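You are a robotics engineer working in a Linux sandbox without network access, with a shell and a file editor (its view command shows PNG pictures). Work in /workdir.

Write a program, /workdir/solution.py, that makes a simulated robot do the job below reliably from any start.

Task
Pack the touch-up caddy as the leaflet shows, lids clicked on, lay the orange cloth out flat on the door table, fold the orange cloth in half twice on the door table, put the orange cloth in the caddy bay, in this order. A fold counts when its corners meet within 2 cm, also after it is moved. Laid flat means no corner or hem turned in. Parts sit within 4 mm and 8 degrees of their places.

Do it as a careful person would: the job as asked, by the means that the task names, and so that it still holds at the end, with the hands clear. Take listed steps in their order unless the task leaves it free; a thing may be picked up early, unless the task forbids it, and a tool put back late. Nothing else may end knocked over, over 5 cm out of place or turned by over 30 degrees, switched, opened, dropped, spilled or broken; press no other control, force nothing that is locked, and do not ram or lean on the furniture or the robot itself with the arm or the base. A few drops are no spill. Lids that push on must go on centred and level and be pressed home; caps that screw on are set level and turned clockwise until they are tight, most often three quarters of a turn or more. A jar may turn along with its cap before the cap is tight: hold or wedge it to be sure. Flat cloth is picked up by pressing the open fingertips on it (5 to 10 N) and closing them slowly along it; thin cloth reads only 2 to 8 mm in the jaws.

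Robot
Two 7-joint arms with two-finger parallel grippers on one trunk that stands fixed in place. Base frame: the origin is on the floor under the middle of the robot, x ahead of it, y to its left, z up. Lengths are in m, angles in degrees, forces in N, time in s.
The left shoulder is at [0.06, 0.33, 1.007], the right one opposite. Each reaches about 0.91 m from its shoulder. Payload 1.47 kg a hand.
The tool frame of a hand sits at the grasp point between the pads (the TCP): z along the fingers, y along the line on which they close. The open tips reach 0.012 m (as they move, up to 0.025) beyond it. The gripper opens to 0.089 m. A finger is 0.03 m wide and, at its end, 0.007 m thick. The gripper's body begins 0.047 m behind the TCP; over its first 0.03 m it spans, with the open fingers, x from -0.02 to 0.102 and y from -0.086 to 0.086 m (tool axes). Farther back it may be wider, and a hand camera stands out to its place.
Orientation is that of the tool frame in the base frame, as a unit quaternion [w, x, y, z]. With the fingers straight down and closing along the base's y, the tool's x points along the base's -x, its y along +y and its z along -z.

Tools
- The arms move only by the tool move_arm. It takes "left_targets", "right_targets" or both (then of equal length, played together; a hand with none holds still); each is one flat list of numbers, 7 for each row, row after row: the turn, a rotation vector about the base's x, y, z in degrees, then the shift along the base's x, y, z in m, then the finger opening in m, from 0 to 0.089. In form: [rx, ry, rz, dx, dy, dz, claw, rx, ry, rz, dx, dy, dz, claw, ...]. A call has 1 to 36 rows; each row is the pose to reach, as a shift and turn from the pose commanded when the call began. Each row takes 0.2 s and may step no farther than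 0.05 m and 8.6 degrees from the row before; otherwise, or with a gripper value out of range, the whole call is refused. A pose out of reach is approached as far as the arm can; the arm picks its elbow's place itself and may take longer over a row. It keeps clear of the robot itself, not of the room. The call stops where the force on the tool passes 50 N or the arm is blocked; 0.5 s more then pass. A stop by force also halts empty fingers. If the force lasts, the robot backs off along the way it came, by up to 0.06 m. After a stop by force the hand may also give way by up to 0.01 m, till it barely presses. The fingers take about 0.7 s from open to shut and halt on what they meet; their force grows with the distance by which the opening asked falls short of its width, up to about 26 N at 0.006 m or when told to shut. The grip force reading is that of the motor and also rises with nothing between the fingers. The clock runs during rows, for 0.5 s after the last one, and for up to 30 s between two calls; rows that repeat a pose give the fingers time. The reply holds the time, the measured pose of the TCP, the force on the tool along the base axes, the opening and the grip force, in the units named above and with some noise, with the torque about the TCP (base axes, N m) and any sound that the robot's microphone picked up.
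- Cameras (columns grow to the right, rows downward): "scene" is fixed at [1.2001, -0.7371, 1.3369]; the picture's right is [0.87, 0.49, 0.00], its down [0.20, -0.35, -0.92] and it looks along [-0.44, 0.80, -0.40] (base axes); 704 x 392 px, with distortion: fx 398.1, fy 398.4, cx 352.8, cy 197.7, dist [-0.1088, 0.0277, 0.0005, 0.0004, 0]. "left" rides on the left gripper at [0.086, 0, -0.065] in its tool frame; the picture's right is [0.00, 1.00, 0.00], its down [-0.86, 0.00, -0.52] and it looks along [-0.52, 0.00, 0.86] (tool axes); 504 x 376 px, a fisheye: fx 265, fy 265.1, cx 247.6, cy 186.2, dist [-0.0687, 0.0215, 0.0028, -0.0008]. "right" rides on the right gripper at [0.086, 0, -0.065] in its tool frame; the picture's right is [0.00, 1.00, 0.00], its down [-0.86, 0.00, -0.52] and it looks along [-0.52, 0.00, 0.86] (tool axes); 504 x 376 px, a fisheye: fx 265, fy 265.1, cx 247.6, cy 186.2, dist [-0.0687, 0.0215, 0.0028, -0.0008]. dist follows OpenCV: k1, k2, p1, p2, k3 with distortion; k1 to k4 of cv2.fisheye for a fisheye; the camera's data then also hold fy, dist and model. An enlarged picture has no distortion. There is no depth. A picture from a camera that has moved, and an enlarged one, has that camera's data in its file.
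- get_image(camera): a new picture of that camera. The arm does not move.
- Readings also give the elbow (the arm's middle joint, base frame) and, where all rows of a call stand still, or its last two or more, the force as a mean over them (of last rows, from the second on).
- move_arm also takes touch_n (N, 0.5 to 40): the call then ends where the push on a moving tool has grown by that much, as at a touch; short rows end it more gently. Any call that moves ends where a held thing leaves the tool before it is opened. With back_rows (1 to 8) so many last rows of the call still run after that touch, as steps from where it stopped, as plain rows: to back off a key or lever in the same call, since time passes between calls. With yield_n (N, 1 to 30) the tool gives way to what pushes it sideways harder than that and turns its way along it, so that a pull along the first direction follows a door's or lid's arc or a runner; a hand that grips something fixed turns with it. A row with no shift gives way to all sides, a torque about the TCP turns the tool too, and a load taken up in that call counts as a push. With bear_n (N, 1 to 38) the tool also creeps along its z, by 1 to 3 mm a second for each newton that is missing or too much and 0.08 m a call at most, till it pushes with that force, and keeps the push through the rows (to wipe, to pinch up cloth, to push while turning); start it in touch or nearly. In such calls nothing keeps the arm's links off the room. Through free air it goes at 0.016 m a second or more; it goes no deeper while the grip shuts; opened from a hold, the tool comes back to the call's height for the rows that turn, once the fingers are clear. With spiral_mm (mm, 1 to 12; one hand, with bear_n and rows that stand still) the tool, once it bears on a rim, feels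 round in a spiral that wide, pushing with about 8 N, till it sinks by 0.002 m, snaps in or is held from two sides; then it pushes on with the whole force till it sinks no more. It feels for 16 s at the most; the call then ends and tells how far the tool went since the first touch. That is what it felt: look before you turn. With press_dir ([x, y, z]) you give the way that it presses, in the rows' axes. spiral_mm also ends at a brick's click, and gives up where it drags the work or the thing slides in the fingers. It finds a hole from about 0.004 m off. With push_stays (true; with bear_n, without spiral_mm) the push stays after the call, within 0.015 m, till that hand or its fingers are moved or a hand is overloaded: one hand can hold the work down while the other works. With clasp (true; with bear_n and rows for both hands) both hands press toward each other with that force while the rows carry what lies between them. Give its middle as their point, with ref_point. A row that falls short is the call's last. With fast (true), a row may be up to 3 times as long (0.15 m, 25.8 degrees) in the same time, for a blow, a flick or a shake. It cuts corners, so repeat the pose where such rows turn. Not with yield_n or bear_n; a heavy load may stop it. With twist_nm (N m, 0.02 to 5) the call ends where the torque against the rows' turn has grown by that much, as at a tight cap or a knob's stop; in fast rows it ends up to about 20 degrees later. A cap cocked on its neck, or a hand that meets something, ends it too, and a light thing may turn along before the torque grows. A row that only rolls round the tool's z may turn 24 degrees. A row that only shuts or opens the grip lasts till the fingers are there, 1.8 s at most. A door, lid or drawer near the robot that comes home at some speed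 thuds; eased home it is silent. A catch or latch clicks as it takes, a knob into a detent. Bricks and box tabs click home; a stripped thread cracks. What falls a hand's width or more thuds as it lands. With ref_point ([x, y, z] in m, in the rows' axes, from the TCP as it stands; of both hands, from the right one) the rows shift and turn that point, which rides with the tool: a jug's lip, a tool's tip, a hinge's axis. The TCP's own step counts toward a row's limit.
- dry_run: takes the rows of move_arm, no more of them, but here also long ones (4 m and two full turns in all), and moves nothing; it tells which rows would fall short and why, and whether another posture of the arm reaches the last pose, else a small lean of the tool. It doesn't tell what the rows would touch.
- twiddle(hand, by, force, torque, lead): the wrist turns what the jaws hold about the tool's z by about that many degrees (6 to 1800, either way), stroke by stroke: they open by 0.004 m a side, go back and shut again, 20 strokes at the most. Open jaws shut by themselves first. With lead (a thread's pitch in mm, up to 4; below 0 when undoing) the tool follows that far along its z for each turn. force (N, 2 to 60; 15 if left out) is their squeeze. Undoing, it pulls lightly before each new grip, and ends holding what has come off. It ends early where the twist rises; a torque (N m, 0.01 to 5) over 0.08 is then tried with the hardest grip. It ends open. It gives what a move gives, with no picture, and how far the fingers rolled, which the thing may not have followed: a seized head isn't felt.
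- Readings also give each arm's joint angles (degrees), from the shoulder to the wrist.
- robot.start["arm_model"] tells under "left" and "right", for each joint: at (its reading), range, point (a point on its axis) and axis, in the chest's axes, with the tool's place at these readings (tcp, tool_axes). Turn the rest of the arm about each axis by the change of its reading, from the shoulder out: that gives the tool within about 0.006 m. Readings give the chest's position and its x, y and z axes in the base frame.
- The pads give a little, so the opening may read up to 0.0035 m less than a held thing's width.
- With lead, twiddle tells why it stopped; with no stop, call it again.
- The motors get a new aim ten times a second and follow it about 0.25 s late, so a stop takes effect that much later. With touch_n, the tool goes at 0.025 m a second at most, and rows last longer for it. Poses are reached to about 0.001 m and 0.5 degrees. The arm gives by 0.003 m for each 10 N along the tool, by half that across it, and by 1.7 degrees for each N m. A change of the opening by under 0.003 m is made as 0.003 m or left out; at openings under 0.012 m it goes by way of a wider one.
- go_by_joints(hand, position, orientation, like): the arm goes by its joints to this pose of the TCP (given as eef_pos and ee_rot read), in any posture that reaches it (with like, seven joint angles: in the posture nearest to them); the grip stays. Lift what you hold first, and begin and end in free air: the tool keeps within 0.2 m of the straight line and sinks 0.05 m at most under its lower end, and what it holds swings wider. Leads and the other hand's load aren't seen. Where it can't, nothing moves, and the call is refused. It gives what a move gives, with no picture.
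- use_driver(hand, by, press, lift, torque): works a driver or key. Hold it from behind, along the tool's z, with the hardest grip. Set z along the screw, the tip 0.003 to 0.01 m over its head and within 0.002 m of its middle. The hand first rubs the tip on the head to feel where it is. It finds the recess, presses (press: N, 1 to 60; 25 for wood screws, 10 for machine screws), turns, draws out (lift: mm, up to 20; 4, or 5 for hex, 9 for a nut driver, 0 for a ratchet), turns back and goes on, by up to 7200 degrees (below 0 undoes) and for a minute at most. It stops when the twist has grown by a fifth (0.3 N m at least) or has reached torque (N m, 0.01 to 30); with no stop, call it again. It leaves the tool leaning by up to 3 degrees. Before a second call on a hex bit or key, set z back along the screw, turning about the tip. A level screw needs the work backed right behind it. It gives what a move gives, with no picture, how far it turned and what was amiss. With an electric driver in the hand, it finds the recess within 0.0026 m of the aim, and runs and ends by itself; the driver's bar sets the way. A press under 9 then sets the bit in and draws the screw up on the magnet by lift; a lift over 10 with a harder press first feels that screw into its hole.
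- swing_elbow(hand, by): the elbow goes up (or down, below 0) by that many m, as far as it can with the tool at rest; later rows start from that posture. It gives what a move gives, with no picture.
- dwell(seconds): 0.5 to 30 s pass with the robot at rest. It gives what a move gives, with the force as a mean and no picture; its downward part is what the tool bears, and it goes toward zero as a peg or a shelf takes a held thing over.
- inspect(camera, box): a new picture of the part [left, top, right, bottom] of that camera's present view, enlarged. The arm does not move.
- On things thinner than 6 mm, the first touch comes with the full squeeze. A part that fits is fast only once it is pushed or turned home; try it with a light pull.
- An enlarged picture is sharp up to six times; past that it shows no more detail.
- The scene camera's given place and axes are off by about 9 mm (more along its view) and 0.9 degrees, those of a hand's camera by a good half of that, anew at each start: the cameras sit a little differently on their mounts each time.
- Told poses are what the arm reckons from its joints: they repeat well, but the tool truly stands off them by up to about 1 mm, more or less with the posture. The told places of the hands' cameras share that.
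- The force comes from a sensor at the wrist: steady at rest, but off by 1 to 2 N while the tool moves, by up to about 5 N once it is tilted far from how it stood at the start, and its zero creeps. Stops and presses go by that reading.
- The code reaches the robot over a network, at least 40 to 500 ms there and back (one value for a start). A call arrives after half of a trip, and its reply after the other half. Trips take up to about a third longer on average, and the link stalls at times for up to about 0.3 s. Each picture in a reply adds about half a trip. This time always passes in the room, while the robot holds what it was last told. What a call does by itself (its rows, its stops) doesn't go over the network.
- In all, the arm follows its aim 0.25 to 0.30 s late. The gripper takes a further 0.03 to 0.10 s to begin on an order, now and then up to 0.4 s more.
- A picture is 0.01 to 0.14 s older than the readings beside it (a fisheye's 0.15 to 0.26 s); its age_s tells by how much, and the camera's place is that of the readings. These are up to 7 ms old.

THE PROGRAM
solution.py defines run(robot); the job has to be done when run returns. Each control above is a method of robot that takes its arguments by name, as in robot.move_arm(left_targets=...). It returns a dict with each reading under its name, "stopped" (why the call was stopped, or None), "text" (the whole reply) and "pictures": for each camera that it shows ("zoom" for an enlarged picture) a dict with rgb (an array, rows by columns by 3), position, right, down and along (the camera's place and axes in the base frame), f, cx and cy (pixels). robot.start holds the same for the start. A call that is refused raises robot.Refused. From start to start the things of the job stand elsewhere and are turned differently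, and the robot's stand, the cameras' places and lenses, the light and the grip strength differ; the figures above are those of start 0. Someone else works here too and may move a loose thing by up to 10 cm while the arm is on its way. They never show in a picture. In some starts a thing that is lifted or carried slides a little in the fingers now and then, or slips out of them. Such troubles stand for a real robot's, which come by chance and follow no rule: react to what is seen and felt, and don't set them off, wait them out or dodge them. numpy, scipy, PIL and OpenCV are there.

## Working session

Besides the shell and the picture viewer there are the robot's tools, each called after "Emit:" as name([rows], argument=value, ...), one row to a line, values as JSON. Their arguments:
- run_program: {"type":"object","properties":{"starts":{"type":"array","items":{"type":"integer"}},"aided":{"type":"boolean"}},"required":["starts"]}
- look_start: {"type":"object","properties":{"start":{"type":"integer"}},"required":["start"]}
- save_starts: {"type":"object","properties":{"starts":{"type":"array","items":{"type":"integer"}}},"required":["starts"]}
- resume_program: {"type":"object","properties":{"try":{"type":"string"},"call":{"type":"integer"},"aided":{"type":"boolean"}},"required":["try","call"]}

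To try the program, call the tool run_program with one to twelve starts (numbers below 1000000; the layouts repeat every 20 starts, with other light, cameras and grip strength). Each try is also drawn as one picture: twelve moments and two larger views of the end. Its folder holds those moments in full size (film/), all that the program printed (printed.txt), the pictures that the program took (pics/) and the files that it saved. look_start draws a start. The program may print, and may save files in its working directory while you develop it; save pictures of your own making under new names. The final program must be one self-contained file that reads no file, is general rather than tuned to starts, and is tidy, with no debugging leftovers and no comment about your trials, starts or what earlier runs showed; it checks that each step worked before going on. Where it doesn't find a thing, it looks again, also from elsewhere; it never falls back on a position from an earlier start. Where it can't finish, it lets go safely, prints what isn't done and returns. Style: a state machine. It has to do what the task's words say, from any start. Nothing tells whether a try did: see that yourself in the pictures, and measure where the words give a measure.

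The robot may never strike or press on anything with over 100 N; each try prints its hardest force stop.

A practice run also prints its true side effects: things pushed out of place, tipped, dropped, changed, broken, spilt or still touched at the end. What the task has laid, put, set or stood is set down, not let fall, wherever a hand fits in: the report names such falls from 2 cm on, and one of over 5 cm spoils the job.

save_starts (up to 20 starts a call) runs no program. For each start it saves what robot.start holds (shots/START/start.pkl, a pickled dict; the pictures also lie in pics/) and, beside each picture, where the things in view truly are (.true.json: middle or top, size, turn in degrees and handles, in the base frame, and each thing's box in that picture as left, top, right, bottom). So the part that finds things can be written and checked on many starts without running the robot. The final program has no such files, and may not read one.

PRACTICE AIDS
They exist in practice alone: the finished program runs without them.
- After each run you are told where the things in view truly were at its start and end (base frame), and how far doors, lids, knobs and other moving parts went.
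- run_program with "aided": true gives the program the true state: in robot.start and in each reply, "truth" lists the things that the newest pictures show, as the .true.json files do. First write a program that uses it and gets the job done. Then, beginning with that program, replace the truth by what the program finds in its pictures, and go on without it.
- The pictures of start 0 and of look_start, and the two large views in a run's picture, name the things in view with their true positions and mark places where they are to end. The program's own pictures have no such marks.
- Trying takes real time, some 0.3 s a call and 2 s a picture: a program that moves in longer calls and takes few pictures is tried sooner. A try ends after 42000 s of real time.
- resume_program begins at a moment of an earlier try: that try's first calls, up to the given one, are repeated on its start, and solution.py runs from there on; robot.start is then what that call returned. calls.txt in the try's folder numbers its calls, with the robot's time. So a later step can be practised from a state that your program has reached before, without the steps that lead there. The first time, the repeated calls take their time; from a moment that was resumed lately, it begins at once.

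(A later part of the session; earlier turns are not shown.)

```bash
cd /workdir; wc -l src/*.py; cat mk.sh
```

```text
  204 src/a_motion.py
  150 src/b_vis.py
  205 src/c_parts.py
   48 src/d_stand.py
  156 src/e_cloth.py
  240 src/f_pack.py
  400 src/g_fold.py
   55 src/h_job.py
   51 src/z_dbg.py
 1509 total
#!/bin/bash
# mk.sh [experiment files]: dev build;  mk.sh final: without debug lines
cd /workdir
if [ "$1" = final ]; then cat src/[a-h]_*.py | grep -v '#dbg' > solution.py; else cat src/[a-h]_*.py src/z_dbg.py "$@" > solution.py; fi
python -m py_compile solution.py
```

```bash
cd /workdir; cat src/a_motion.py src/b_vis.py
```

```text
"""Packs the touch-up caddy, lays the orange cloth out, folds it twice and puts it into the caddy's bay.

The job is a state machine: every state is a method that does one step, checks it and returns the next state.
The left hand's camera does all the looking. The leaflet's stand is slid aside for the work with both hands and put back.
Lengths are in metres, angles in degrees.
"""
from dataclasses import dataclass
from itertools import permutations, product

import cv2
import numpy as np
from scipy.ndimage import gaussian_filter1d
from scipy.optimize import least_squares
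from scipy.spatial.transform import Rotation as Rot

TABLE, TABLE_NEAR, TABLE_FAR = 0.88, 0.37, 1.03
UP = np.array([0.0, 0.0, 1.0])
WIDE = 0.089
HALF_FINGER = 0.014
CAMERA_PLACE = np.array([0.086, 0.0, -0.065])
CAMERA_AXES = np.array([[0.0, 1.0, 0.0], [-0.857, 0.0, -0.515], [-0.515, 0.0, 0.857]]).T


class Trouble(Exception):
    """The job cannot go on."""


# ---------------------------------------------------------------- geometry

def at(xy, z):
    xy = np.asarray(xy, float)[..., :2]
    return np.concatenate([xy, np.broadcast_to(z, xy.shape[:-1])[..., None]], -1)


def along(angle):
    return np.stack([np.cos(np.radians(angle)), np.sin(np.radians(angle))], -1)


def turned(xy, angle):
    return np.asarray(xy, float) @ np.array([along(angle), along(angle + 90)])


def length(v):
    return np.linalg.norm(v, axis=-1)


def unit(v):
    return np.asarray(v, float) / np.maximum(length(v), 1e-9)[..., None]


def cross(a, b):
    return a[..., 0] * b[..., 1] - a[..., 1] * b[..., 0]


def heading(v):
    return float(np.degrees(np.arctan2(v[1], v[0])))


def wrap(angle, period=360.0):
    return (angle + period / 2) % period - period / 2


def placed(pose, xy):
    """Points of a thing's own frame in the base frame; its pose is (x, y, yaw)."""
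    return pose[:2] + turned(np.asarray(xy)[..., :2], pose[2])


def own(pose, xy):
    """Points of the base frame in a thing's own frame."""
    return turned(np.asarray(xy)[..., :2] - pose[:2], -pose[2])


# ---------------------------------------------------------------- arms

def tool(yaw, tilt=0.0):
    """Orientation with the camera's side toward `yaw` and the fingers tilted that way from straight down."""
    return Rot.from_euler('ZY', [yaw, -tilt], degrees=True).as_matrix() @ np.diag([1.0, -1.0, -1.0])


def tip_length(opening):
    return 0.025 - 2.2 * (opening - 0.012) ** 2


def tip_pose(xy, z, yaw, tilt, opening):
    """Pose that has the fingertips over a spot with their lowest edge at z."""
    R = tool(yaw, tilt)
    return at(xy, z + HALF_FINGER * abs(R[2, 0])) - tip_length(opening) * R[:, 2], R


def clearance(p, R, opening, cloud):
    """Least distance from the hand to the points; below zero where it would hit them."""
    x, y, z = ((cloud - p) @ R).T
    behind = tip_length(opening) - z
    fingers = np.max([abs(x) - 0.015, abs(y) - opening / 2 - 0.0075 - 0.5 * np.clip(behind, 0, 0.055), -behind], 0)
    body = np.max([abs(x - 0.04) - 0.065, abs(y) - 0.086, z + 0.047], 0)
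    wrist = np.max([abs(x) - 0.05, abs(y) - 0.086, z + 0.075], 0)
    return min(fingers.min(), body.min(), wrist.min())


def rows_between(first, last, step, turn_step):
    """Evenly spaced rows that lead from one row to another; a row holds (position, orientation, opening) for each arm."""
    legs = [(q - p, Rot.from_matrix(S @ R.T).as_rotvec(degrees=True), wide - claw) for (p, R, claw), (q, S, wide) in zip(first, last)]
    count = int(np.ceil(max(max(length(shift) / step, length(turn) / turn_step, 1) for shift, turn, _ in legs)))
    return [[(p + s * shift, Rot.from_rotvec(s * turn, degrees=True).as_matrix() @ R, claw + s * widening)
             for (p, R, claw), (shift, turn, widening) in zip(first, legs)] for s in np.arange(1, count + 1) / count]


def leaning(lean):
    """The turn that makes upright fingers point by so many degrees along x and y."""
    return Rot.from_rotvec([lean[1], -lean[0], 0], degrees=True).as_matrix()


def carrying(xy, height, yaw, lean=(0.0, 0.0)):
    """Pose with the shut fingertips that high over the table."""
    R = leaning(lean) @ tool(yaw)
    return at(xy, TABLE + height) - tip_length(0) * R[:, 2], R


class Arm:
    """One arm's latest readings, and its reach."""

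    def __init__(self, side):
        self.side = side
        self.shoulder = np.array([0.06, 0.33 if side == 'left' else -0.33, 1.007])
        self.claw = WIDE
        self.p = self.R = self.width = self.force = self.joints = None

    def read(self, reply):
        w, x, y, z = reply[self.side + '_ee_rot']
        self.p, self.R = np.array(reply[self.side + '_eef_pos']), Rot.from_quat([x, y, z, w]).as_matrix()
        self.width, self.force = reply[self.side + '_width'], np.array(reply[self.side + '_contact_force'])
        self.joints = reply[self.side + '_joint angles']

    def reaches(self, p, R, stretch=0.63):
        to_wrist = p - 0.247 * R[:, 2] - self.shoulder
        ahead = to_wrist @ R[:, 2]
        return np.hypot(ahead, np.sqrt(to_wrist @ to_wrist - ahead ** 2) - 0.076) < stretch

    def least_tilt(self, xy, z, yaw):
        """The least tilt with which the fingertips reach a spot; 90 if there is none."""
        return next((tilt for tilt in np.arange(0, 60, 2.0) if self.reaches(*tip_pose(xy, z, yaw, tilt, 0.03))), 90.0)

    def within_reach(self, p, R, claw):
        """The pose itself, or with the least outward lean about the fingertips that lets the arm reach it."""
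        tips = p + tip_length(claw) * R[:, 2]
        for lean in range(70):
            leant = leaning(lean * unit(tips[:2] - self.shoulder[:2])) @ R
            if self.reaches(tips - tip_length(claw) * leant[:, 2], leant, 0.642):
                return tips - tip_length(claw) * leant[:, 2], leant, claw
        return p, R, claw


class Rig:
    """Moves the arms through poses of the base frame."""

    def __init__(self, robot):
        self.robot = robot
        self.arms = self.left, self.right = Arm('left'), Arm('right')
        self.reply = None
        self.read(robot.start)

    def read(self, reply):
        self.reply = reply
        for arm in self.arms:
            arm.read(reply)
        return reply['stopped']

    def move(self, plans, step=0.045, still=0, **options):
        """Each arm of `plans` passes its equally many goals (position, orientation[, opening]), where None keeps a value. Returns why it stopped, if so."""
        aim = [(arm.p, arm.R, arm.claw) for arm in plans]
        track = [aim]
        for goals in zip(*plans.values()):
            last, aim = aim, [[old if new is None else new for old, new in zip(pose, (*goal, None))] for pose, goal in zip(aim, goals)]
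            for row in rows_between(last, aim, step, 8):
                track += rows_between(track[-1], [arm.within_reach(*pose) for arm, pose in zip(plans, row)], 0.048, 8.4)
        track = track[1:] + track[-1:] * still
        for first in range(0, len(track), 36):
            part, rows = dict(zip(plans, zip(*track[first:first + 36]))), {}
            for arm, poses in part.items():
                arm.claw = poses[-1][2]
                rows[arm.side + '_targets'] = [float(v) for p, R, claw in poses for v in (
                    *Rot.from_matrix(R @ arm.R.T).as_rotvec(degrees=True), *(p - arm.p), np.clip(claw, 0, WIDE))]
            stopped = self.read(self.robot.move_arm(**rows, **options))
            dbg_move(self, part, options)  #dbg
            if stopped:
                return stopped
            if 'bear_n' not in options and any(length(arm.p - poses[-1][0]) > 0.012 for arm, poses in part.items()):
                return 'fell short'
        return None

    def go(self, arm, *goals, **options):
        return self.move({arm: goals}, **options)

    def swing(self, arm, p, R, like):
        x, y, z, w = Rot.from_matrix(R).as_quat()
        return self.read(self.robot.go_by_joints(hand=arm.side, position=[float(v) for v in p], orientation=[w, x, y, z], like=like))

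    def raise_elbow(self, arm):
        """With the hand in free air, brings an elbow that has wandered to one side back on top."""
        base, shoulder, roll, elbow, _, wrist, hand = arm.joints
        if abs(roll) > 22:
            dbg('  elbow', arm.side, arm.joints)  #dbg
            self.swing(arm, arm.p, arm.R, [base + roll, shoulder, 0, elbow, 0, wrist, hand])
            dbg('  ->', arm.joints)  #dbg


# ---------------------------------------------------------------- pictures

class View:
    """An enlarged (undistorted) picture of a hand camera, corrected for how the camera sits on its mount."""

    def __init__(self, picture, mount):
        axes = Rot.from_matrix(np.stack([picture['right'], picture['down'], picture['along']], 1)).as_matrix()
        self.picture = picture
        self.position = picture['position'] + axes @ mount[:3]
        self.axes = axes @ Rot.from_rotvec(mount[3:]).as_matrix()
        self.middle = np.array([picture['cx'], picture['cy']])

    def pixels(self, points):
        d = (points - self.position) @ self.axes
        return self.middle + self.picture['f'] * d[..., :2] / np.maximum(d[..., 2:], 1e-3)

    def points(self, pixels, z):
        rays = at((pixels - self.middle) / self.picture['f'], 1.0) @ self.axes.T
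        return (self.position + rays * ((z - self.position[2]) / rays[..., 2])[..., None])[..., :2]

    def colours(self, points):
        """Colours at a two-dimensional array of points; black outside the picture."""
        return cv2.remap(self.picture['rgb'].astype(np.float32), self.pixels(points).astype(np.float32), None, cv2.INTER_LINEAR)


class Map:
    """A view redrawn on a level plane: rows run along -x, columns along -y."""

    def __init__(self, view, centre, half, z=TABLE, cell=0.001):
        self.cell, self.origin = cell, np.asarray(centre[:2]) + half
        rows, columns = np.indices(np.round(2 * np.broadcast_to(half, 2) / cell).astype(int))
        self.grid = self.xy(np.dstack([columns, rows]))
        self.rgb = view.colours(at(self.grid, z))
        self.seen = cv2.erode((self.rgb.max(2) > 0).astype(np.uint8), np.ones((7, 7), np.uint8)) > 0

    def xy(self, cells):
        return self.origin - np.asarray(cells, float)[..., ::-1] * self.cell

    def cells(self, xy):
        return ((self.origin - np.asarray(xy)[..., :2]) / self.cell)[..., ::-1]


def tints(rgb):
    """Log ratios red/green and green/blue, and log brightness."""
    red, green, blue = np.moveaxis(np.log(rgb + 4), -1, 0)
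    return np.stack([red - green, green - blue, green], -1)


class Eye:
    """The left hand's camera."""

    def __init__(self, rig):
        self.rig, self.arm, self.mount = rig, rig.left, np.zeros(6)

    def pose(self, position, yaw=0.0, tilt=31.0):
        R = tool(yaw, tilt)
        return np.asarray(position) - R @ CAMERA_PLACE, R

    def look(self, centre, half, z=TABLE):
        """Enlarges the part of the picture that shows this patch."""
        patch = at(np.asarray(centre[:2]) + np.array([(a, b) for a in (-1, 0, 1) for b in (-1, 0, 1)]) * half, z)
        d = ((patch - self.arm.p) @ self.arm.R - CAMERA_PLACE) @ CAMERA_AXES
        lens = self.rig.robot.start['pictures']['left']
        size = np.array(lens['rgb'].shape[1::-1])
        angle = np.arccos(unit(d)[:, 2:])
        pixels = [lens['cx'], lens['cy']] + lens['f'] * unit(d[:, :2]) * angle * (1 + lens['dist'][0] * angle ** 2)
        low, high = np.clip(pixels.min(0) - 6, 0, size - 40), np.clip(pixels.max(0) + 6, 40, size)
        reply = self.rig.robot.inspect(camera='left', box=[int(v) for v in (*low, *high)])
        self.truth = reply.get('truth')  #dbg
        return View(reply['pictures']['zoom'], self.mount)


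# ---------------------------------------------------------------- the caddy

RACK_TOP, BAY_FLOOR = 0.904, 0.885
PITCH = 0.07
SLOT_X, STRIP_X, MARKER_Y = 0.045, 0.0295, 0.035
BAY_MIDDLE, BAY_HALF = np.array([-0.1245, 0.0]), np.array([0.0995, 0.11])


def circle(centre, radius, count):
    normals = along(np.arange(count) * 360 / count + 5)
    return np.hstack([centre + radius * normals, normals])


def rectangle(centre, half):
    rows = []
    for axis in (0, 1):
        normal, side = np.eye(2)[axis], np.eye(2)[1 - axis] * half
        for sign in (-1, 1):
            rows += [[*(centre + sign * normal * half + s * side), *(sign * normal)] for s in np.linspace(-0.7, 0.7, 2 + int(half[1 - axis] / 0.004))]
    return np.array(rows)


COLUMNS = -PITCH, 0.0, PITCH
RACK_RIMS = np.vstack([circle([0, y], 0.01825, 32) for y in COLUMNS] + [circle([0, MARKER_Y], 0.0076, 16)]
                      + [rectangle([SLOT_X, y], [0.008, 0.025]) for y in COLUMNS]
                      + [rectangle([STRIP_X, y], [0.0045, 0.025]) for y in COLUMNS])


def spot_rack(view, centre, half):
    """Rough pose of the rack, by its pattern of dark holes, or None."""
    plan = Map(view, centre, half, RACK_TOP, 0.002)
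    light = cv2.GaussianBlur(tints(plan.rgb)[..., 2], (0, 0), 1)
    offsets = -0.002 * np.moveaxis(np.indices((141, 141)) - 70, 0, -1)
    best = 0.6, None
    for yaw in range(-45, 46, 3):
        x, y = np.moveaxis(turned(offsets, -yaw), -1, 0)
        dark = (np.hypot(x, wrap(y, PITCH)) < 0.018) | (np.hypot(x, y - MARKER_Y) < 0.008)
        area = (abs(x) < 0.023) & (abs(y) < 0.104)
        pattern = np.where(area, dark[area].mean() - dark, 0).astype(np.float32)
        weights = area.astype(np.float32) / area.sum()
        spread = cv2.filter2D(light ** 2, -1, weights) - cv2.filter2D(light, -1, weights) ** 2
        match = cv2.filter2D(light, -1, pattern / area.sum()) / np.sqrt(np.maximum(spread, 0.01)) / pattern[area].std()
        if match.max() > best[0]:
            best = match.max(), np.array([*plan.grid.reshape(-1, 2)[match.argmax()], yaw])
    return best[1]


def find_edges(view, rims, pose, z, reach):
    """Pixels of the strongest edges across the rims (rows of point and normal), and which of them were found."""
    steps = np.arange(-reach, reach, 0.0001)
    points = at(placed(pose, rims[:, None, :2] + steps[:, None] * rims[:, None, 2:]), z)
    colours = view.colours(points)
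    strength = length(gaussian_filter1d(colours, 3, axis=1, order=1))
    best = strength.argmax(1)
    found = (best > 0) & (best < len(steps) - 1) & (strength.max(1) > 0.6) & (colours.max(2).min(1) > 0)
    return view.pixels(points[np.arange(len(best)), best]), found


def fit_rims(pictures, mount, rims, pose, z, reaches, free_mount=False):
    """Fits the pose of rims at height z, and on request the camera's mount, to the pictures. Also gives the share of the rims that agree."""
    spread = np.repeat([0.004, 0.008], 3)

    def views(guess):
        return [View(picture, guess[3:] * spread if free_mount else mount) for picture in pictures]

    def misses(guess):
        gaps = [((turned(view.points(pixels, z) - guess[:2], -guess[2]) - rims[:, :2]) * rims[:, 2:]).sum(1)[found]
                for view, (pixels, found) in zip(views(guess), edges)]
        return np.concatenate([*gaps, 0.0003 * guess[3:], [1e-5 * (guess[2] - pose[2])]]) / 0.0003

    fitted = np.r_[pose, mount / spread] if free_mount else np.array(pose, float)
    for reach in reaches:
        edges = [find_edges(view, rims, fitted[:3], z, reach) for view in views(fitted)]
        fitted = least_squares(misses, fitted, loss='cauchy', f_scale=reach / 0.001, x_scale='jac', max_nfev=40).x
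    agreeing = (abs(misses(fitted)) < 2.5).sum() / len(rims) / len(pictures)
    return fitted[:3], fitted[3:] * spread if free_mount else mount, agreeing
```

```bash
cd /workdir; cat src/c_parts.py src/d_stand.py src/e_cloth.py
```

```text
# ---------------------------------------------------------------- the parts

# The least and the greatest tints of each shade, against those of the bare wood.
SHADES = {'white': ((-0.22, -0.3, 0.15), (-0.14, -0.21, 0.9)), 'sage': ((-0.46, 0.0, -0.3), (-0.33, 0.08, 0.25)),
          'walnut': ((0.15, -0.03, -0.9), (0.28, 0.18, -0.35)), 'black': ((-0.22, -0.32, -1.8), (-0.11, -0.19, -0.35))}
PAINTS = 'white', 'sage', 'walnut'


@dataclass(frozen=True)
class Kind:
    name: str
    length: float
    width: float
    height: float
    grip: float      # height of the fingertips over the part's foot
    mouth: float     # z of the foot as it enters its seat
    entered: float   # z of the foot when it is surely in
    home: float      # z of the foot when it is home

    @property
    def round(self):
        return self.length == self.width

    def rims(self):
        return circle(0, self.width / 2, 36) if self.round else rectangle(np.zeros(2), [self.width / 2, self.length / 2])

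    def depth(self, xy):
        """How far points of the part's own frame lie inside its outline."""
        if self.round:
            return self.width / 2 - np.linalg.norm(xy, axis=-1)
        return (np.array([self.width, self.length]) / 2 - abs(xy)).min(-1)


STICK = Kind('stick', 0.048, 0.014, 0.014, 0.0045, RACK_TOP, 0.902, 0.898)
JAR = Kind('jar', 0.035, 0.035, 0.043, 0.0215, RACK_TOP, 0.896, BAY_FLOOR)
LID = Kind('lid', 0.037, 0.037, 0.012, 0.002, 0.928, 0.925, 0.920)
MARKER = Kind('marker', 0.015, 0.015, 0.072, 0.053, RACK_TOP, 0.896, BAY_FLOOR)
JAR_NECK = circle(0, 0.0163, 36)


@dataclass(eq=False)
class Part:
    kind: Kind
    colour: str
    pose: np.ndarray
    foot: float

    @property
    def top(self):
        return self.foot + self.kind.height

    def cloud(self):
        rim = self.kind.rims()[:, :2]
        if not self.kind.round:
            rim = np.vstack([rim, np.array([(a, b) for a in (-0.5, 0.5) for b in (-0.5, 0.5)]) * [self.kind.width, self.kind.length]])
        return np.vstack([at(placed(self.pose, rim), z) for z in np.arange(self.top, self.foot, -0.005)])


def ground(rack, xy):
    """Height of what a loose part stands on."""
    x, y = own(rack, xy)
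    if abs(y) > 0.116 or not -0.23 < x < 0.06:
        return TABLE
    return BAY_FLOOR if x < -0.025 else RACK_TOP


def wood_tint(view, rack):
    spots = np.array([[(x, y) for x in np.linspace(-0.22, 0.05, 40)] for y in np.linspace(-0.14, 0.14, 40)])
    colours = view.colours(at(placed(rack, spots), BAY_FLOOR)).reshape(-1, 3)
    return np.median(tints(colours[colours[:, 0] > 30]), 0)


def likeness(rgb, wood, colour):
    """From 0 to 1: how well pixels match a shade."""
    tint = tints(rgb) - wood
    miss = (tint - np.clip(tint, *SHADES[colour])) / (0.07, 0.1, 0.25)
    return 1 / (1 + (miss ** 2).sum(-1) ** 2).astype(np.float32)


def spot_part(view, wood, kind, colour, centre, half, z, known=()):
    """Pose of the best match for the top of such a part, at height z within the patch and not on a known part, or None."""
    plan = Map(view, centre, np.add(half, 0.032), z, 0.002)
    like = likeness(plan.rgb, wood, colour)
    if kind is JAR:
        white = likeness(plan.rgb, wood, 'white')
        like = (like >= np.max([likeness(plan.rgb, wood, paint) for paint in PAINTS], 0)).astype(np.float32)
    free = (abs(plan.grid - centre[:2]) < half).all(-1)
    pixels = view.pixels(at(plan.grid, z))
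    for part in known:
        free &= part.kind.depth(own(part.pose, view.points(pixels, part.top))) < -0.003
    offsets = -plan.cell * np.moveaxis(np.indices((33, 33)) - 16, 0, -1)

    def mean(image, area):
        return cv2.filter2D(image, -1, area.astype(np.float32) / area.sum())

    best = 0.52, None
    for yaw in [0] if kind.round else range(-90, 90, 6):
        depth = kind.depth(turned(offsets, -yaw))
        around = abs(depth + 0.004) < 0.002
        if kind is JAR:
            score = np.minimum(mean(like, depth > 0.01), mean(white, abs(depth - 0.0027) < 0.001)) - 0.7 * mean(white, around)
        else:
            score = mean(like, depth > 0.001) - mean(like, around)
        score = np.where(free, score, 0)
        if score.max() > best[0]:
            best = score.max(), np.array([*plan.grid.reshape(-1, 2)[score.argmax()], yaw])
    spot_part.score = best[0]  #dbg
    return best[1]


def measure_part(view, mount, part):
    """Exact pose of a part from a view straight above it."""
    return fit_rims([view.picture], mount, JAR_NECK if part.kind is JAR else part.kind.rims(), part.pose, part.top, (0.003, 0.0015))[0]


def read_strips(view, wood, rack):
    """The paint that the colour strip of each column asks for."""
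    spots = np.array([[(STRIP_X, y + d) for d in np.linspace(-0.015, 0.015, 9)] for y in COLUMNS])
    colours = view.colours(at(placed(rack, spots), RACK_TOP))
    return max(permutations(PAINTS), key=lambda paints: sum(likeness(c, wood, paint).mean() for c, paint in zip(colours, paints)))


# ---------------------------------------------------------------- how to take a part

@dataclass
class Transfer:
    part: Part
    turn: float       # of the tool against the part
    tilt: float
    shift: float      # of the fingers along the tool's x
    span: float       # of the part between the fingers
    take_yaw: float = 0.0   # of the tool
    leave_yaw: float = 0.0
    room: float = -1.0
    merit: float = -np.inf

    @property
    def opening(self):
        return self.span + (0.014 if self.part.kind.round else 0.007)

    def hand(self, xy, foot, yaw):
        R = tool(yaw, self.tilt)
        tips = at(xy[:2] + self.shift * along(yaw), foot + self.part.kind.grip + HALF_FINGER * R[2, 0])
        return tips - tip_length(self.span) * R[:, 2], R


def caddy_cloud(rack):
    walls = [BAY_MIDDLE + (BAY_HALF + grown) * np.array(side) for grown in (0, 0.006)
             for s in np.linspace(-1, 1, 60) for side in ((s, -1), (s, 1), (-1, s), (1, s))]
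    walls += [(x, y) for x in np.arange(-0.025, 0.061, 0.003) for y in (-0.116, 0.116)]
    walls += [(0.06, y) for y in np.arange(-0.116, 0.116, 0.003)]
    return np.vstack([at(placed(rack, walls), z) for z in (RACK_TOP, RACK_TOP - 0.008)])


def near(cloud, xy, radius):
    return np.vstack([cloud[np.linalg.norm(cloud[:, :2] - xy[:2], axis=1) < radius], np.zeros(3)])


def plan_transfer(arm, part, goal, cloud):
    """The grasp that has room around the fingers and lets the arm reach both the part and its goal (x, y, yaw)."""
    kind, cloud = part.kind, near(cloud, part.pose, 0.16)
    best = Transfer(part, 0, 0, 0, 0)

    def yaws(way, pose, foot):
        options = np.arange(-75.0, 106, 15) if kind.round else [wrap(pose[2] + way.turn, 180) + k for k in (0, 180)]
        return [yaw for yaw in options if -75 <= yaw <= 115 and arm.reaches(*way.hand(pose, foot, yaw))]

    for turn, span in [(0, kind.length)] if kind.round else [(0, kind.length), (90, kind.width)]:
        for tilt, shift in product(range(0, 40, 3), [0.0] if kind.round else np.arange(-0.012, 0.0181, 0.003)):
            way = Transfer(part, turn, tilt, shift, span)
            cost = 0.06 * abs(shift - (0 if kind.round else 0.0003 * tilt)) + 3e-5 * tilt
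            enough = 0.006 if kind.round else 0.002
            leave_yaws = yaws(way, goal, kind.home) if enough - cost > best.merit else []
            for yaw in yaws(way, part.pose, part.foot) if leave_yaws else []:
                room = clearance(*way.hand(part.pose, part.foot, yaw), way.opening, cloud)
                merit = min(room, enough) - cost - 5e-6 * abs(yaw - 10)
                if merit > best.merit:
                    best = Transfer(part, turn, tilt, shift, span, yaw, min(leave_yaws, key=lambda y: abs(y - 10)), room, merit)
    return best


def plan_nudge(arm, part, goal, cloud):
    """How to slide a hemmed-in part under the shut fingertips to where it can be taken: (hand pose, shift), or None."""
    cloud = near(cloud, part.pose, 0.19)
    presses = []
    for yaw, offset in product(range(-45, 91, 15), product((-0.005, 0, 0.005), repeat=2)):
        lean = arm.least_tilt(part.pose[:2] + 0.02 * along(yaw), part.top, yaw)
        if lean < 36:
            spot = part.pose[:2] + offset + min(0.0015 * lean, HALF_FINGER - 0.002) * along(yaw)
            pose = tip_pose(spot, part.top, yaw, lean, 0)
            presses.append((min(clearance(*pose, 0, cloud), 0.002) - 0.1 * np.linalg.norm(offset) - 3e-5 * lean, pose))
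    pose = max(presses, key=lambda press: press[0])[1] if presses else None
    low = cloud[cloud[:, 2] > part.foot]
    for distance in (0.015, 0.03) if presses else ():
        choices = []
        for shift in distance * along(np.arange(0, 360, 30)):
            depths = [part.kind.depth(own(part.pose, low[:, :2] - s * shift)).max(initial=-1) for s in (0, 0.5, 1)]
            if max(depths[1:]) < min(depths[0], -0.004) + 0.001 and arm.reaches(pose[0] + at(shift, 0), pose[1]):
                way = plan_transfer(arm, Part(part.kind, part.colour, part.pose + at(shift, 0), part.foot), goal, cloud)
                choices.append((way.merit - 0.1 * depths[2], way.room, shift))
        if choices and max(choices, key=lambda choice: choice[0])[1] > 0.002:
            return pose, at(max(choices, key=lambda choice: choice[0])[2], 0)
    return None


# ---------------------------------------------------------------- the leaflet's stand

# In the stand's own frame x runs away from the robot; the board leans toward the robot, over the base plate.
STAND_HALF = np.array([0.0965, 0.21])
BOARD = np.array([(0.0965, -0.21, TABLE + 0.003), (0.0965, 0.21, TABLE + 0.003), (-0.048, 0.21, TABLE + 0.265), (-0.048, -0.21, TABLE + 0.265)])
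PLATE = np.array([(0.0, 0.21, TABLE), (-0.0965, 0.21, TABLE), (-0.0965, -0.21, TABLE), (0.0, -0.21, TABLE)])
GUSSET = np.array([-0.058, -0.126])


def spot_stand(view, wood, corners, centre, half):
    """Pose of the stand, by the white edges that run through these of its corners, or None."""
    tint = tints(cv2.GaussianBlur(view.picture['rgb'].astype(np.float32), (0, 0), 0.7)) - wood
    white = np.clip(-(tint[..., 0] + tint[..., 1]) / 0.3, 0, 1) * (tint[..., 2] > -0.7) * (tint[..., 0] > -0.4)
    white = np.pad(white, 1)
    edges = list(zip(corners, corners[1:]))
    spots = np.vstack([a + np.linspace(0.08, 0.92, 10)[:, None] * (b - a) for a, b in edges])
    inward = np.repeat([unit(corners.mean(0) - (a + b) / 2) for a, b in edges], 10, 0)
    pose, yaws, score = np.array([*centre, 0.0]), np.arange(-24, 25, 4.0), 0.0
    for cell, reach in ((0.01, 0.012), (0.002, 0.004)):
        places = pose[:2] + np.array(list(product(*(np.arange(-h, h, cell) for h in half))))
        scores = []
        for yaw in yaws:
            inside, outside = [np.clip(view.pixels(at(places[:, None] + turned(rim[:, :2], yaw), rim[:, 2])) + 1.5, 0, np.array(white.shape[::-1]) - 1).astype(int)
                               for rim in (spots + reach * inward, spots - reach * inward)]
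            scores.append((white[inside[..., 1], inside[..., 0]] - white[outside[..., 1], outside[..., 0]]).mean(1))
        turn, place = np.unravel_index(np.argmax(scores), np.shape(scores))
        pose, score = np.array([*places[place], yaws[turn]]), max(score, np.max(scores))
        half, yaws = (0.02, 0.02), pose[2] + np.arange(-4, 4.1, 0.5)
    spot_stand.score = score  #dbg
    return pose if score > 0.45 else None


def stand_cloud(pose):
    """Points of the stand's board, base plate and gussets."""
    rise, side = np.mgrid[0:1:28j, -1:1:31j].reshape(2, -1, 1)
    board = BOARD[0] + rise * (BOARD[3] - BOARD[0]) + (side + 1) * (0, STAND_HALF[1], 0)
    plate = at(np.hstack([2 * rise - 1, side]) * STAND_HALF, TABLE + 0.004)
    gussets = np.hstack([-0.085 + 0.065 * rise, np.sign(side + 0.01) * GUSSET[1], TABLE + 0.21 * rise])
    points = np.vstack([board, plate, gussets])
    return at(placed(pose, points), points[:, 2])


def gusset_hold(pose, back=0.0):
    """Pose of the right hand at the gusset on its side, or that far back from it."""
    R = tool(pose[2], 60)
    return at(placed(pose, GUSSET), TABLE + 0.06) - back * R[:, 2], R


# ---------------------------------------------------------------- the cloth as it is seen

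SIDE = 0.31


@dataclass
class Tip:
    index: int          # on the rim
    xy: np.ndarray
    inward: np.ndarray
    angle: float


def cloth_mask(plan, wood):
    """The largest orange patch on the table."""
    tint = tints(cv2.GaussianBlur(plan.rgb, (0, 0), 0.8)) - wood
    orange = plan.seen & (tint[..., 0] > 0.18) & (tint[..., 2] > -1.2) & (plan.grid[..., 0] > TABLE_NEAR + 0.005) & (plan.grid[..., 0] < TABLE_FAR - 0.03)
    orange = cv2.morphologyEx(orange.astype(np.uint8), cv2.MORPH_CLOSE, np.ones((3, 3), np.uint8))
    contours = sorted(cv2.findContours(orange, cv2.RETR_EXTERNAL, cv2.CHAIN_APPROX_NONE)[0], key=cv2.contourArea)
    return cv2.drawContours(np.zeros_like(orange), contours[-1:], -1, 1, -1)


def fit_line(points):
    """Direction and a point of the line through the points."""
    return cv2.fitLine(points * 1e3, cv2.DIST_HUBER, 0, 0.01, 0.01).reshape(2, 2) / [[1.0], [1e3]]


def table_edge(view, y):
    """The x of the table's near edge."""
    plan = Map(view, (TABLE_NEAR, y), (0.03, 0.2))
    change = length(gaussian_filter1d(tints(plan.rgb) * (3, 3, 1), 1.5, axis=0, order=1))
    return plan.grid[np.median(change, 1).argmax(), 0, 0]


class Outline:
    """The cloth's silhouette: its rim, anticlockwise in steps of a millimetre, the tips that stand out of it and the four sides that fit it."""

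    def __init__(self, plan, mask):
        self.plan = plan  #dbg
        self.share = mask.sum() * plan.cell ** 2 / SIDE ** 2
        self.middle = plan.grid[mask > 0].mean(0)
        contour = max(cv2.findContours(mask, cv2.RETR_EXTERNAL, cv2.CHAIN_APPROX_NONE)[0], key=len)
        rim = gaussian_filter1d(plan.xy(contour[:, 0]), 1.0, axis=0, mode='wrap')
        rim = rim if cross(rim, np.roll(rim, -1, 0)).sum() > 0 else rim[::-1]
        rim = np.vstack([rim, rim[:1]])
        run = np.r_[0, np.cumsum(length(np.diff(rim, axis=0)))]
        self.rim = np.stack([np.interp(np.arange(0, run[-1], 0.001), run, axis) for axis in rim.T], 1)
        self.tips = self.find_tips()
        self.corners = self.fit_corners()
        self.sides = length(self.corners - np.roll(self.corners, 1, 0))
        self.gaps = np.array([self.gap(corner) for corner in self.corners])

    def find_tips(self):
        def bend(span):
            back, ahead = (unit(np.roll(self.rim, k, 0) - self.rim) for k in (span, -span))
            return np.degrees(np.arctan2(cross(ahead, back), (ahead * back).sum(1))) % 360, unit(ahead + back)

        (wide, inward), (close, _) = bend(25), bend(8)
        angles, tips = (wide + close) / 2, []
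        while angles.min() < 145 or not tips:
            i = angles.argmin()
            tips.append(Tip(i, self.rim[i], inward[i], angles[i]))
            angles[np.arange(i - 20, i + 21) % len(angles)] = 180
        return tips

    def fit_corners(self):
        box = cv2.boxPoints(cv2.minAreaRect(self.rim.astype(np.float32))).astype(float)
        box = box if cross(box[1] - box[0], box[2] - box[1]) > 0 else box[::-1]
        lines = []
        for a, b in zip(box, np.roll(box, -1, 0)):
            run, depth = (self.rim - a) @ (b - a) / length(b - a) ** 2, cross(unit(b - a), self.rim - a)
            side = self.rim[(abs(run - 0.5) < 0.36) & (depth < 0.3 * length(box - np.roll(box, 1, 0)).min())]
            lines.append(fit_line(side if len(side) > 30 else np.array([a, b])))
        crossings = [p + u * cross(q - p, v) / cross(u, v) if abs(cross(u, v)) > 0.7 else corner for corner, (u, p), (v, q) in zip(box, np.roll(lines, 1, 0), lines)]
        return np.array(crossings, float)

    def gap(self, corner):
        """How far the rim falls short of a corner, or of the point where the two hems next to it would meet."""
        nearest = length(self.rim - corner).argmin()
        (u, p), (v, q) = (fit_line(self.rim.take(nearest + side * np.arange(18, 60), 0, mode='wrap')) for side in (-1, 1))
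        blunt = -self.depth(p + u * cross(q - p, v) / cross(u, v)) if abs(cross(u, v)) > 0.85 else 0.015
        return max(-self.depth(corner), blunt, 0)

    def depth(self, xy):
        """How far a spot lies inside the rim."""
        return cv2.pointPolygonTest((self.rim * 1e3).astype(np.float32), tuple(xy * 1e3), True) / 1e3

    def nearest(self, spots):
        return self.rim[length(np.asarray(spots)[:, None] - self.rim).argmin(1)]

    def midline(self, toward):
        """The middle of the side that faces a direction, and that of the opposite side."""
        middles = self.nearest((self.corners + np.roll(self.corners, -1, 0)) / 2)
        first = (middles @ along(toward)).argmax()
        return middles[first], middles[first - 2]

    def ends(self):
        """The two points of the rim that lie farthest apart."""
        rim = self.rim[::3]
        apart = length(rim[:, None] - rim)
        return rim[list(np.unravel_index(apart.argmax(), apart.shape))]

    def hems(self):
        """(doubt, a, b) for all stretches of the rim that could be a whole hem from corner a to corner b."""
        for a, b in permutations(self.tips, 2):
            stretch = np.roll(self.rim, -a.index, 0)[:(b.index - a.index) % len(self.rim) + 1]
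            span, way = length(b.xy - a.xy), unit(b.xy - a.xy)
            if 0.22 < span < SIDE + 0.02 and len(stretch) < 360:
                sharper, blunter = sorted((a.angle, b.angle))
                bow = abs(cross(way, stretch - a.xy)).max()
                yield abs(span - 0.3) / 0.025 + bow / 0.015 + max(sharper - 100, 0) / 5 + max(blunter - 105, 0) / 20 + 0.8 * abs(way[0]), a.xy, b.xy


# ---------------------------------------------------------------- how to pinch the cloth

ONE_LAYER, ALL_LAYERS = 0.042, 0.07   # openings: an inner layer slips out of a narrow pinch and stays in a wide one
HOLDING = 0.0007                      # least opening with cloth between the shut fingers


@dataclass
class Pinch:
    arm: Arm
    xy: np.ndarray
    floor: float
    yaw: float
    tilt: float
    opening: float
    inward: np.ndarray   # the finger on this side keeps its place while the other one closes on it; zero: both move

    @property
    def held(self):
        """Where the fingers meet."""
        closing = along(self.yaw + 90)
        return self.xy + self.opening / 2 * closing * np.sign(closing @ self.inward)

    def pose(self, height, claw):
        xy = self.held + (self.xy - self.held) * claw / self.opening
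        return (*tip_pose(xy, self.floor + height, self.yaw, self.tilt, claw), claw)


def plan_pinch(arm, xy, floor, yaws, opening, inward, cloud):
    """The pinch at the first of the yaws that the arm reaches fairly upright and clear of the points, or None."""
    choices = []
    for rank, yaw in enumerate(yaws):
        pinch = Pinch(arm, xy, floor, yaw, 0.0, opening, np.asarray(inward))
        pinch.tilt = max(arm.least_tilt(spot, floor, yaw) for spot in (xy, pinch.held))
        if pinch.tilt <= 32 and clearance(*pinch.pose(0, opening), near(cloud, xy, 0.2)) > 0.003:
            choices.append((rank + max(pinch.tilt - 16, 0) / 4, pinch))
    return min(choices, key=lambda choice: choice[0])[1] if choices and xy[0] > TABLE_NEAR + 0.02 else None


def around(yaw, most):
    """Angles that stray ever farther from a yaw, to both sides."""
    return yaw + np.array(sorted(range(-most, most + 1, 15), key=abs))
```

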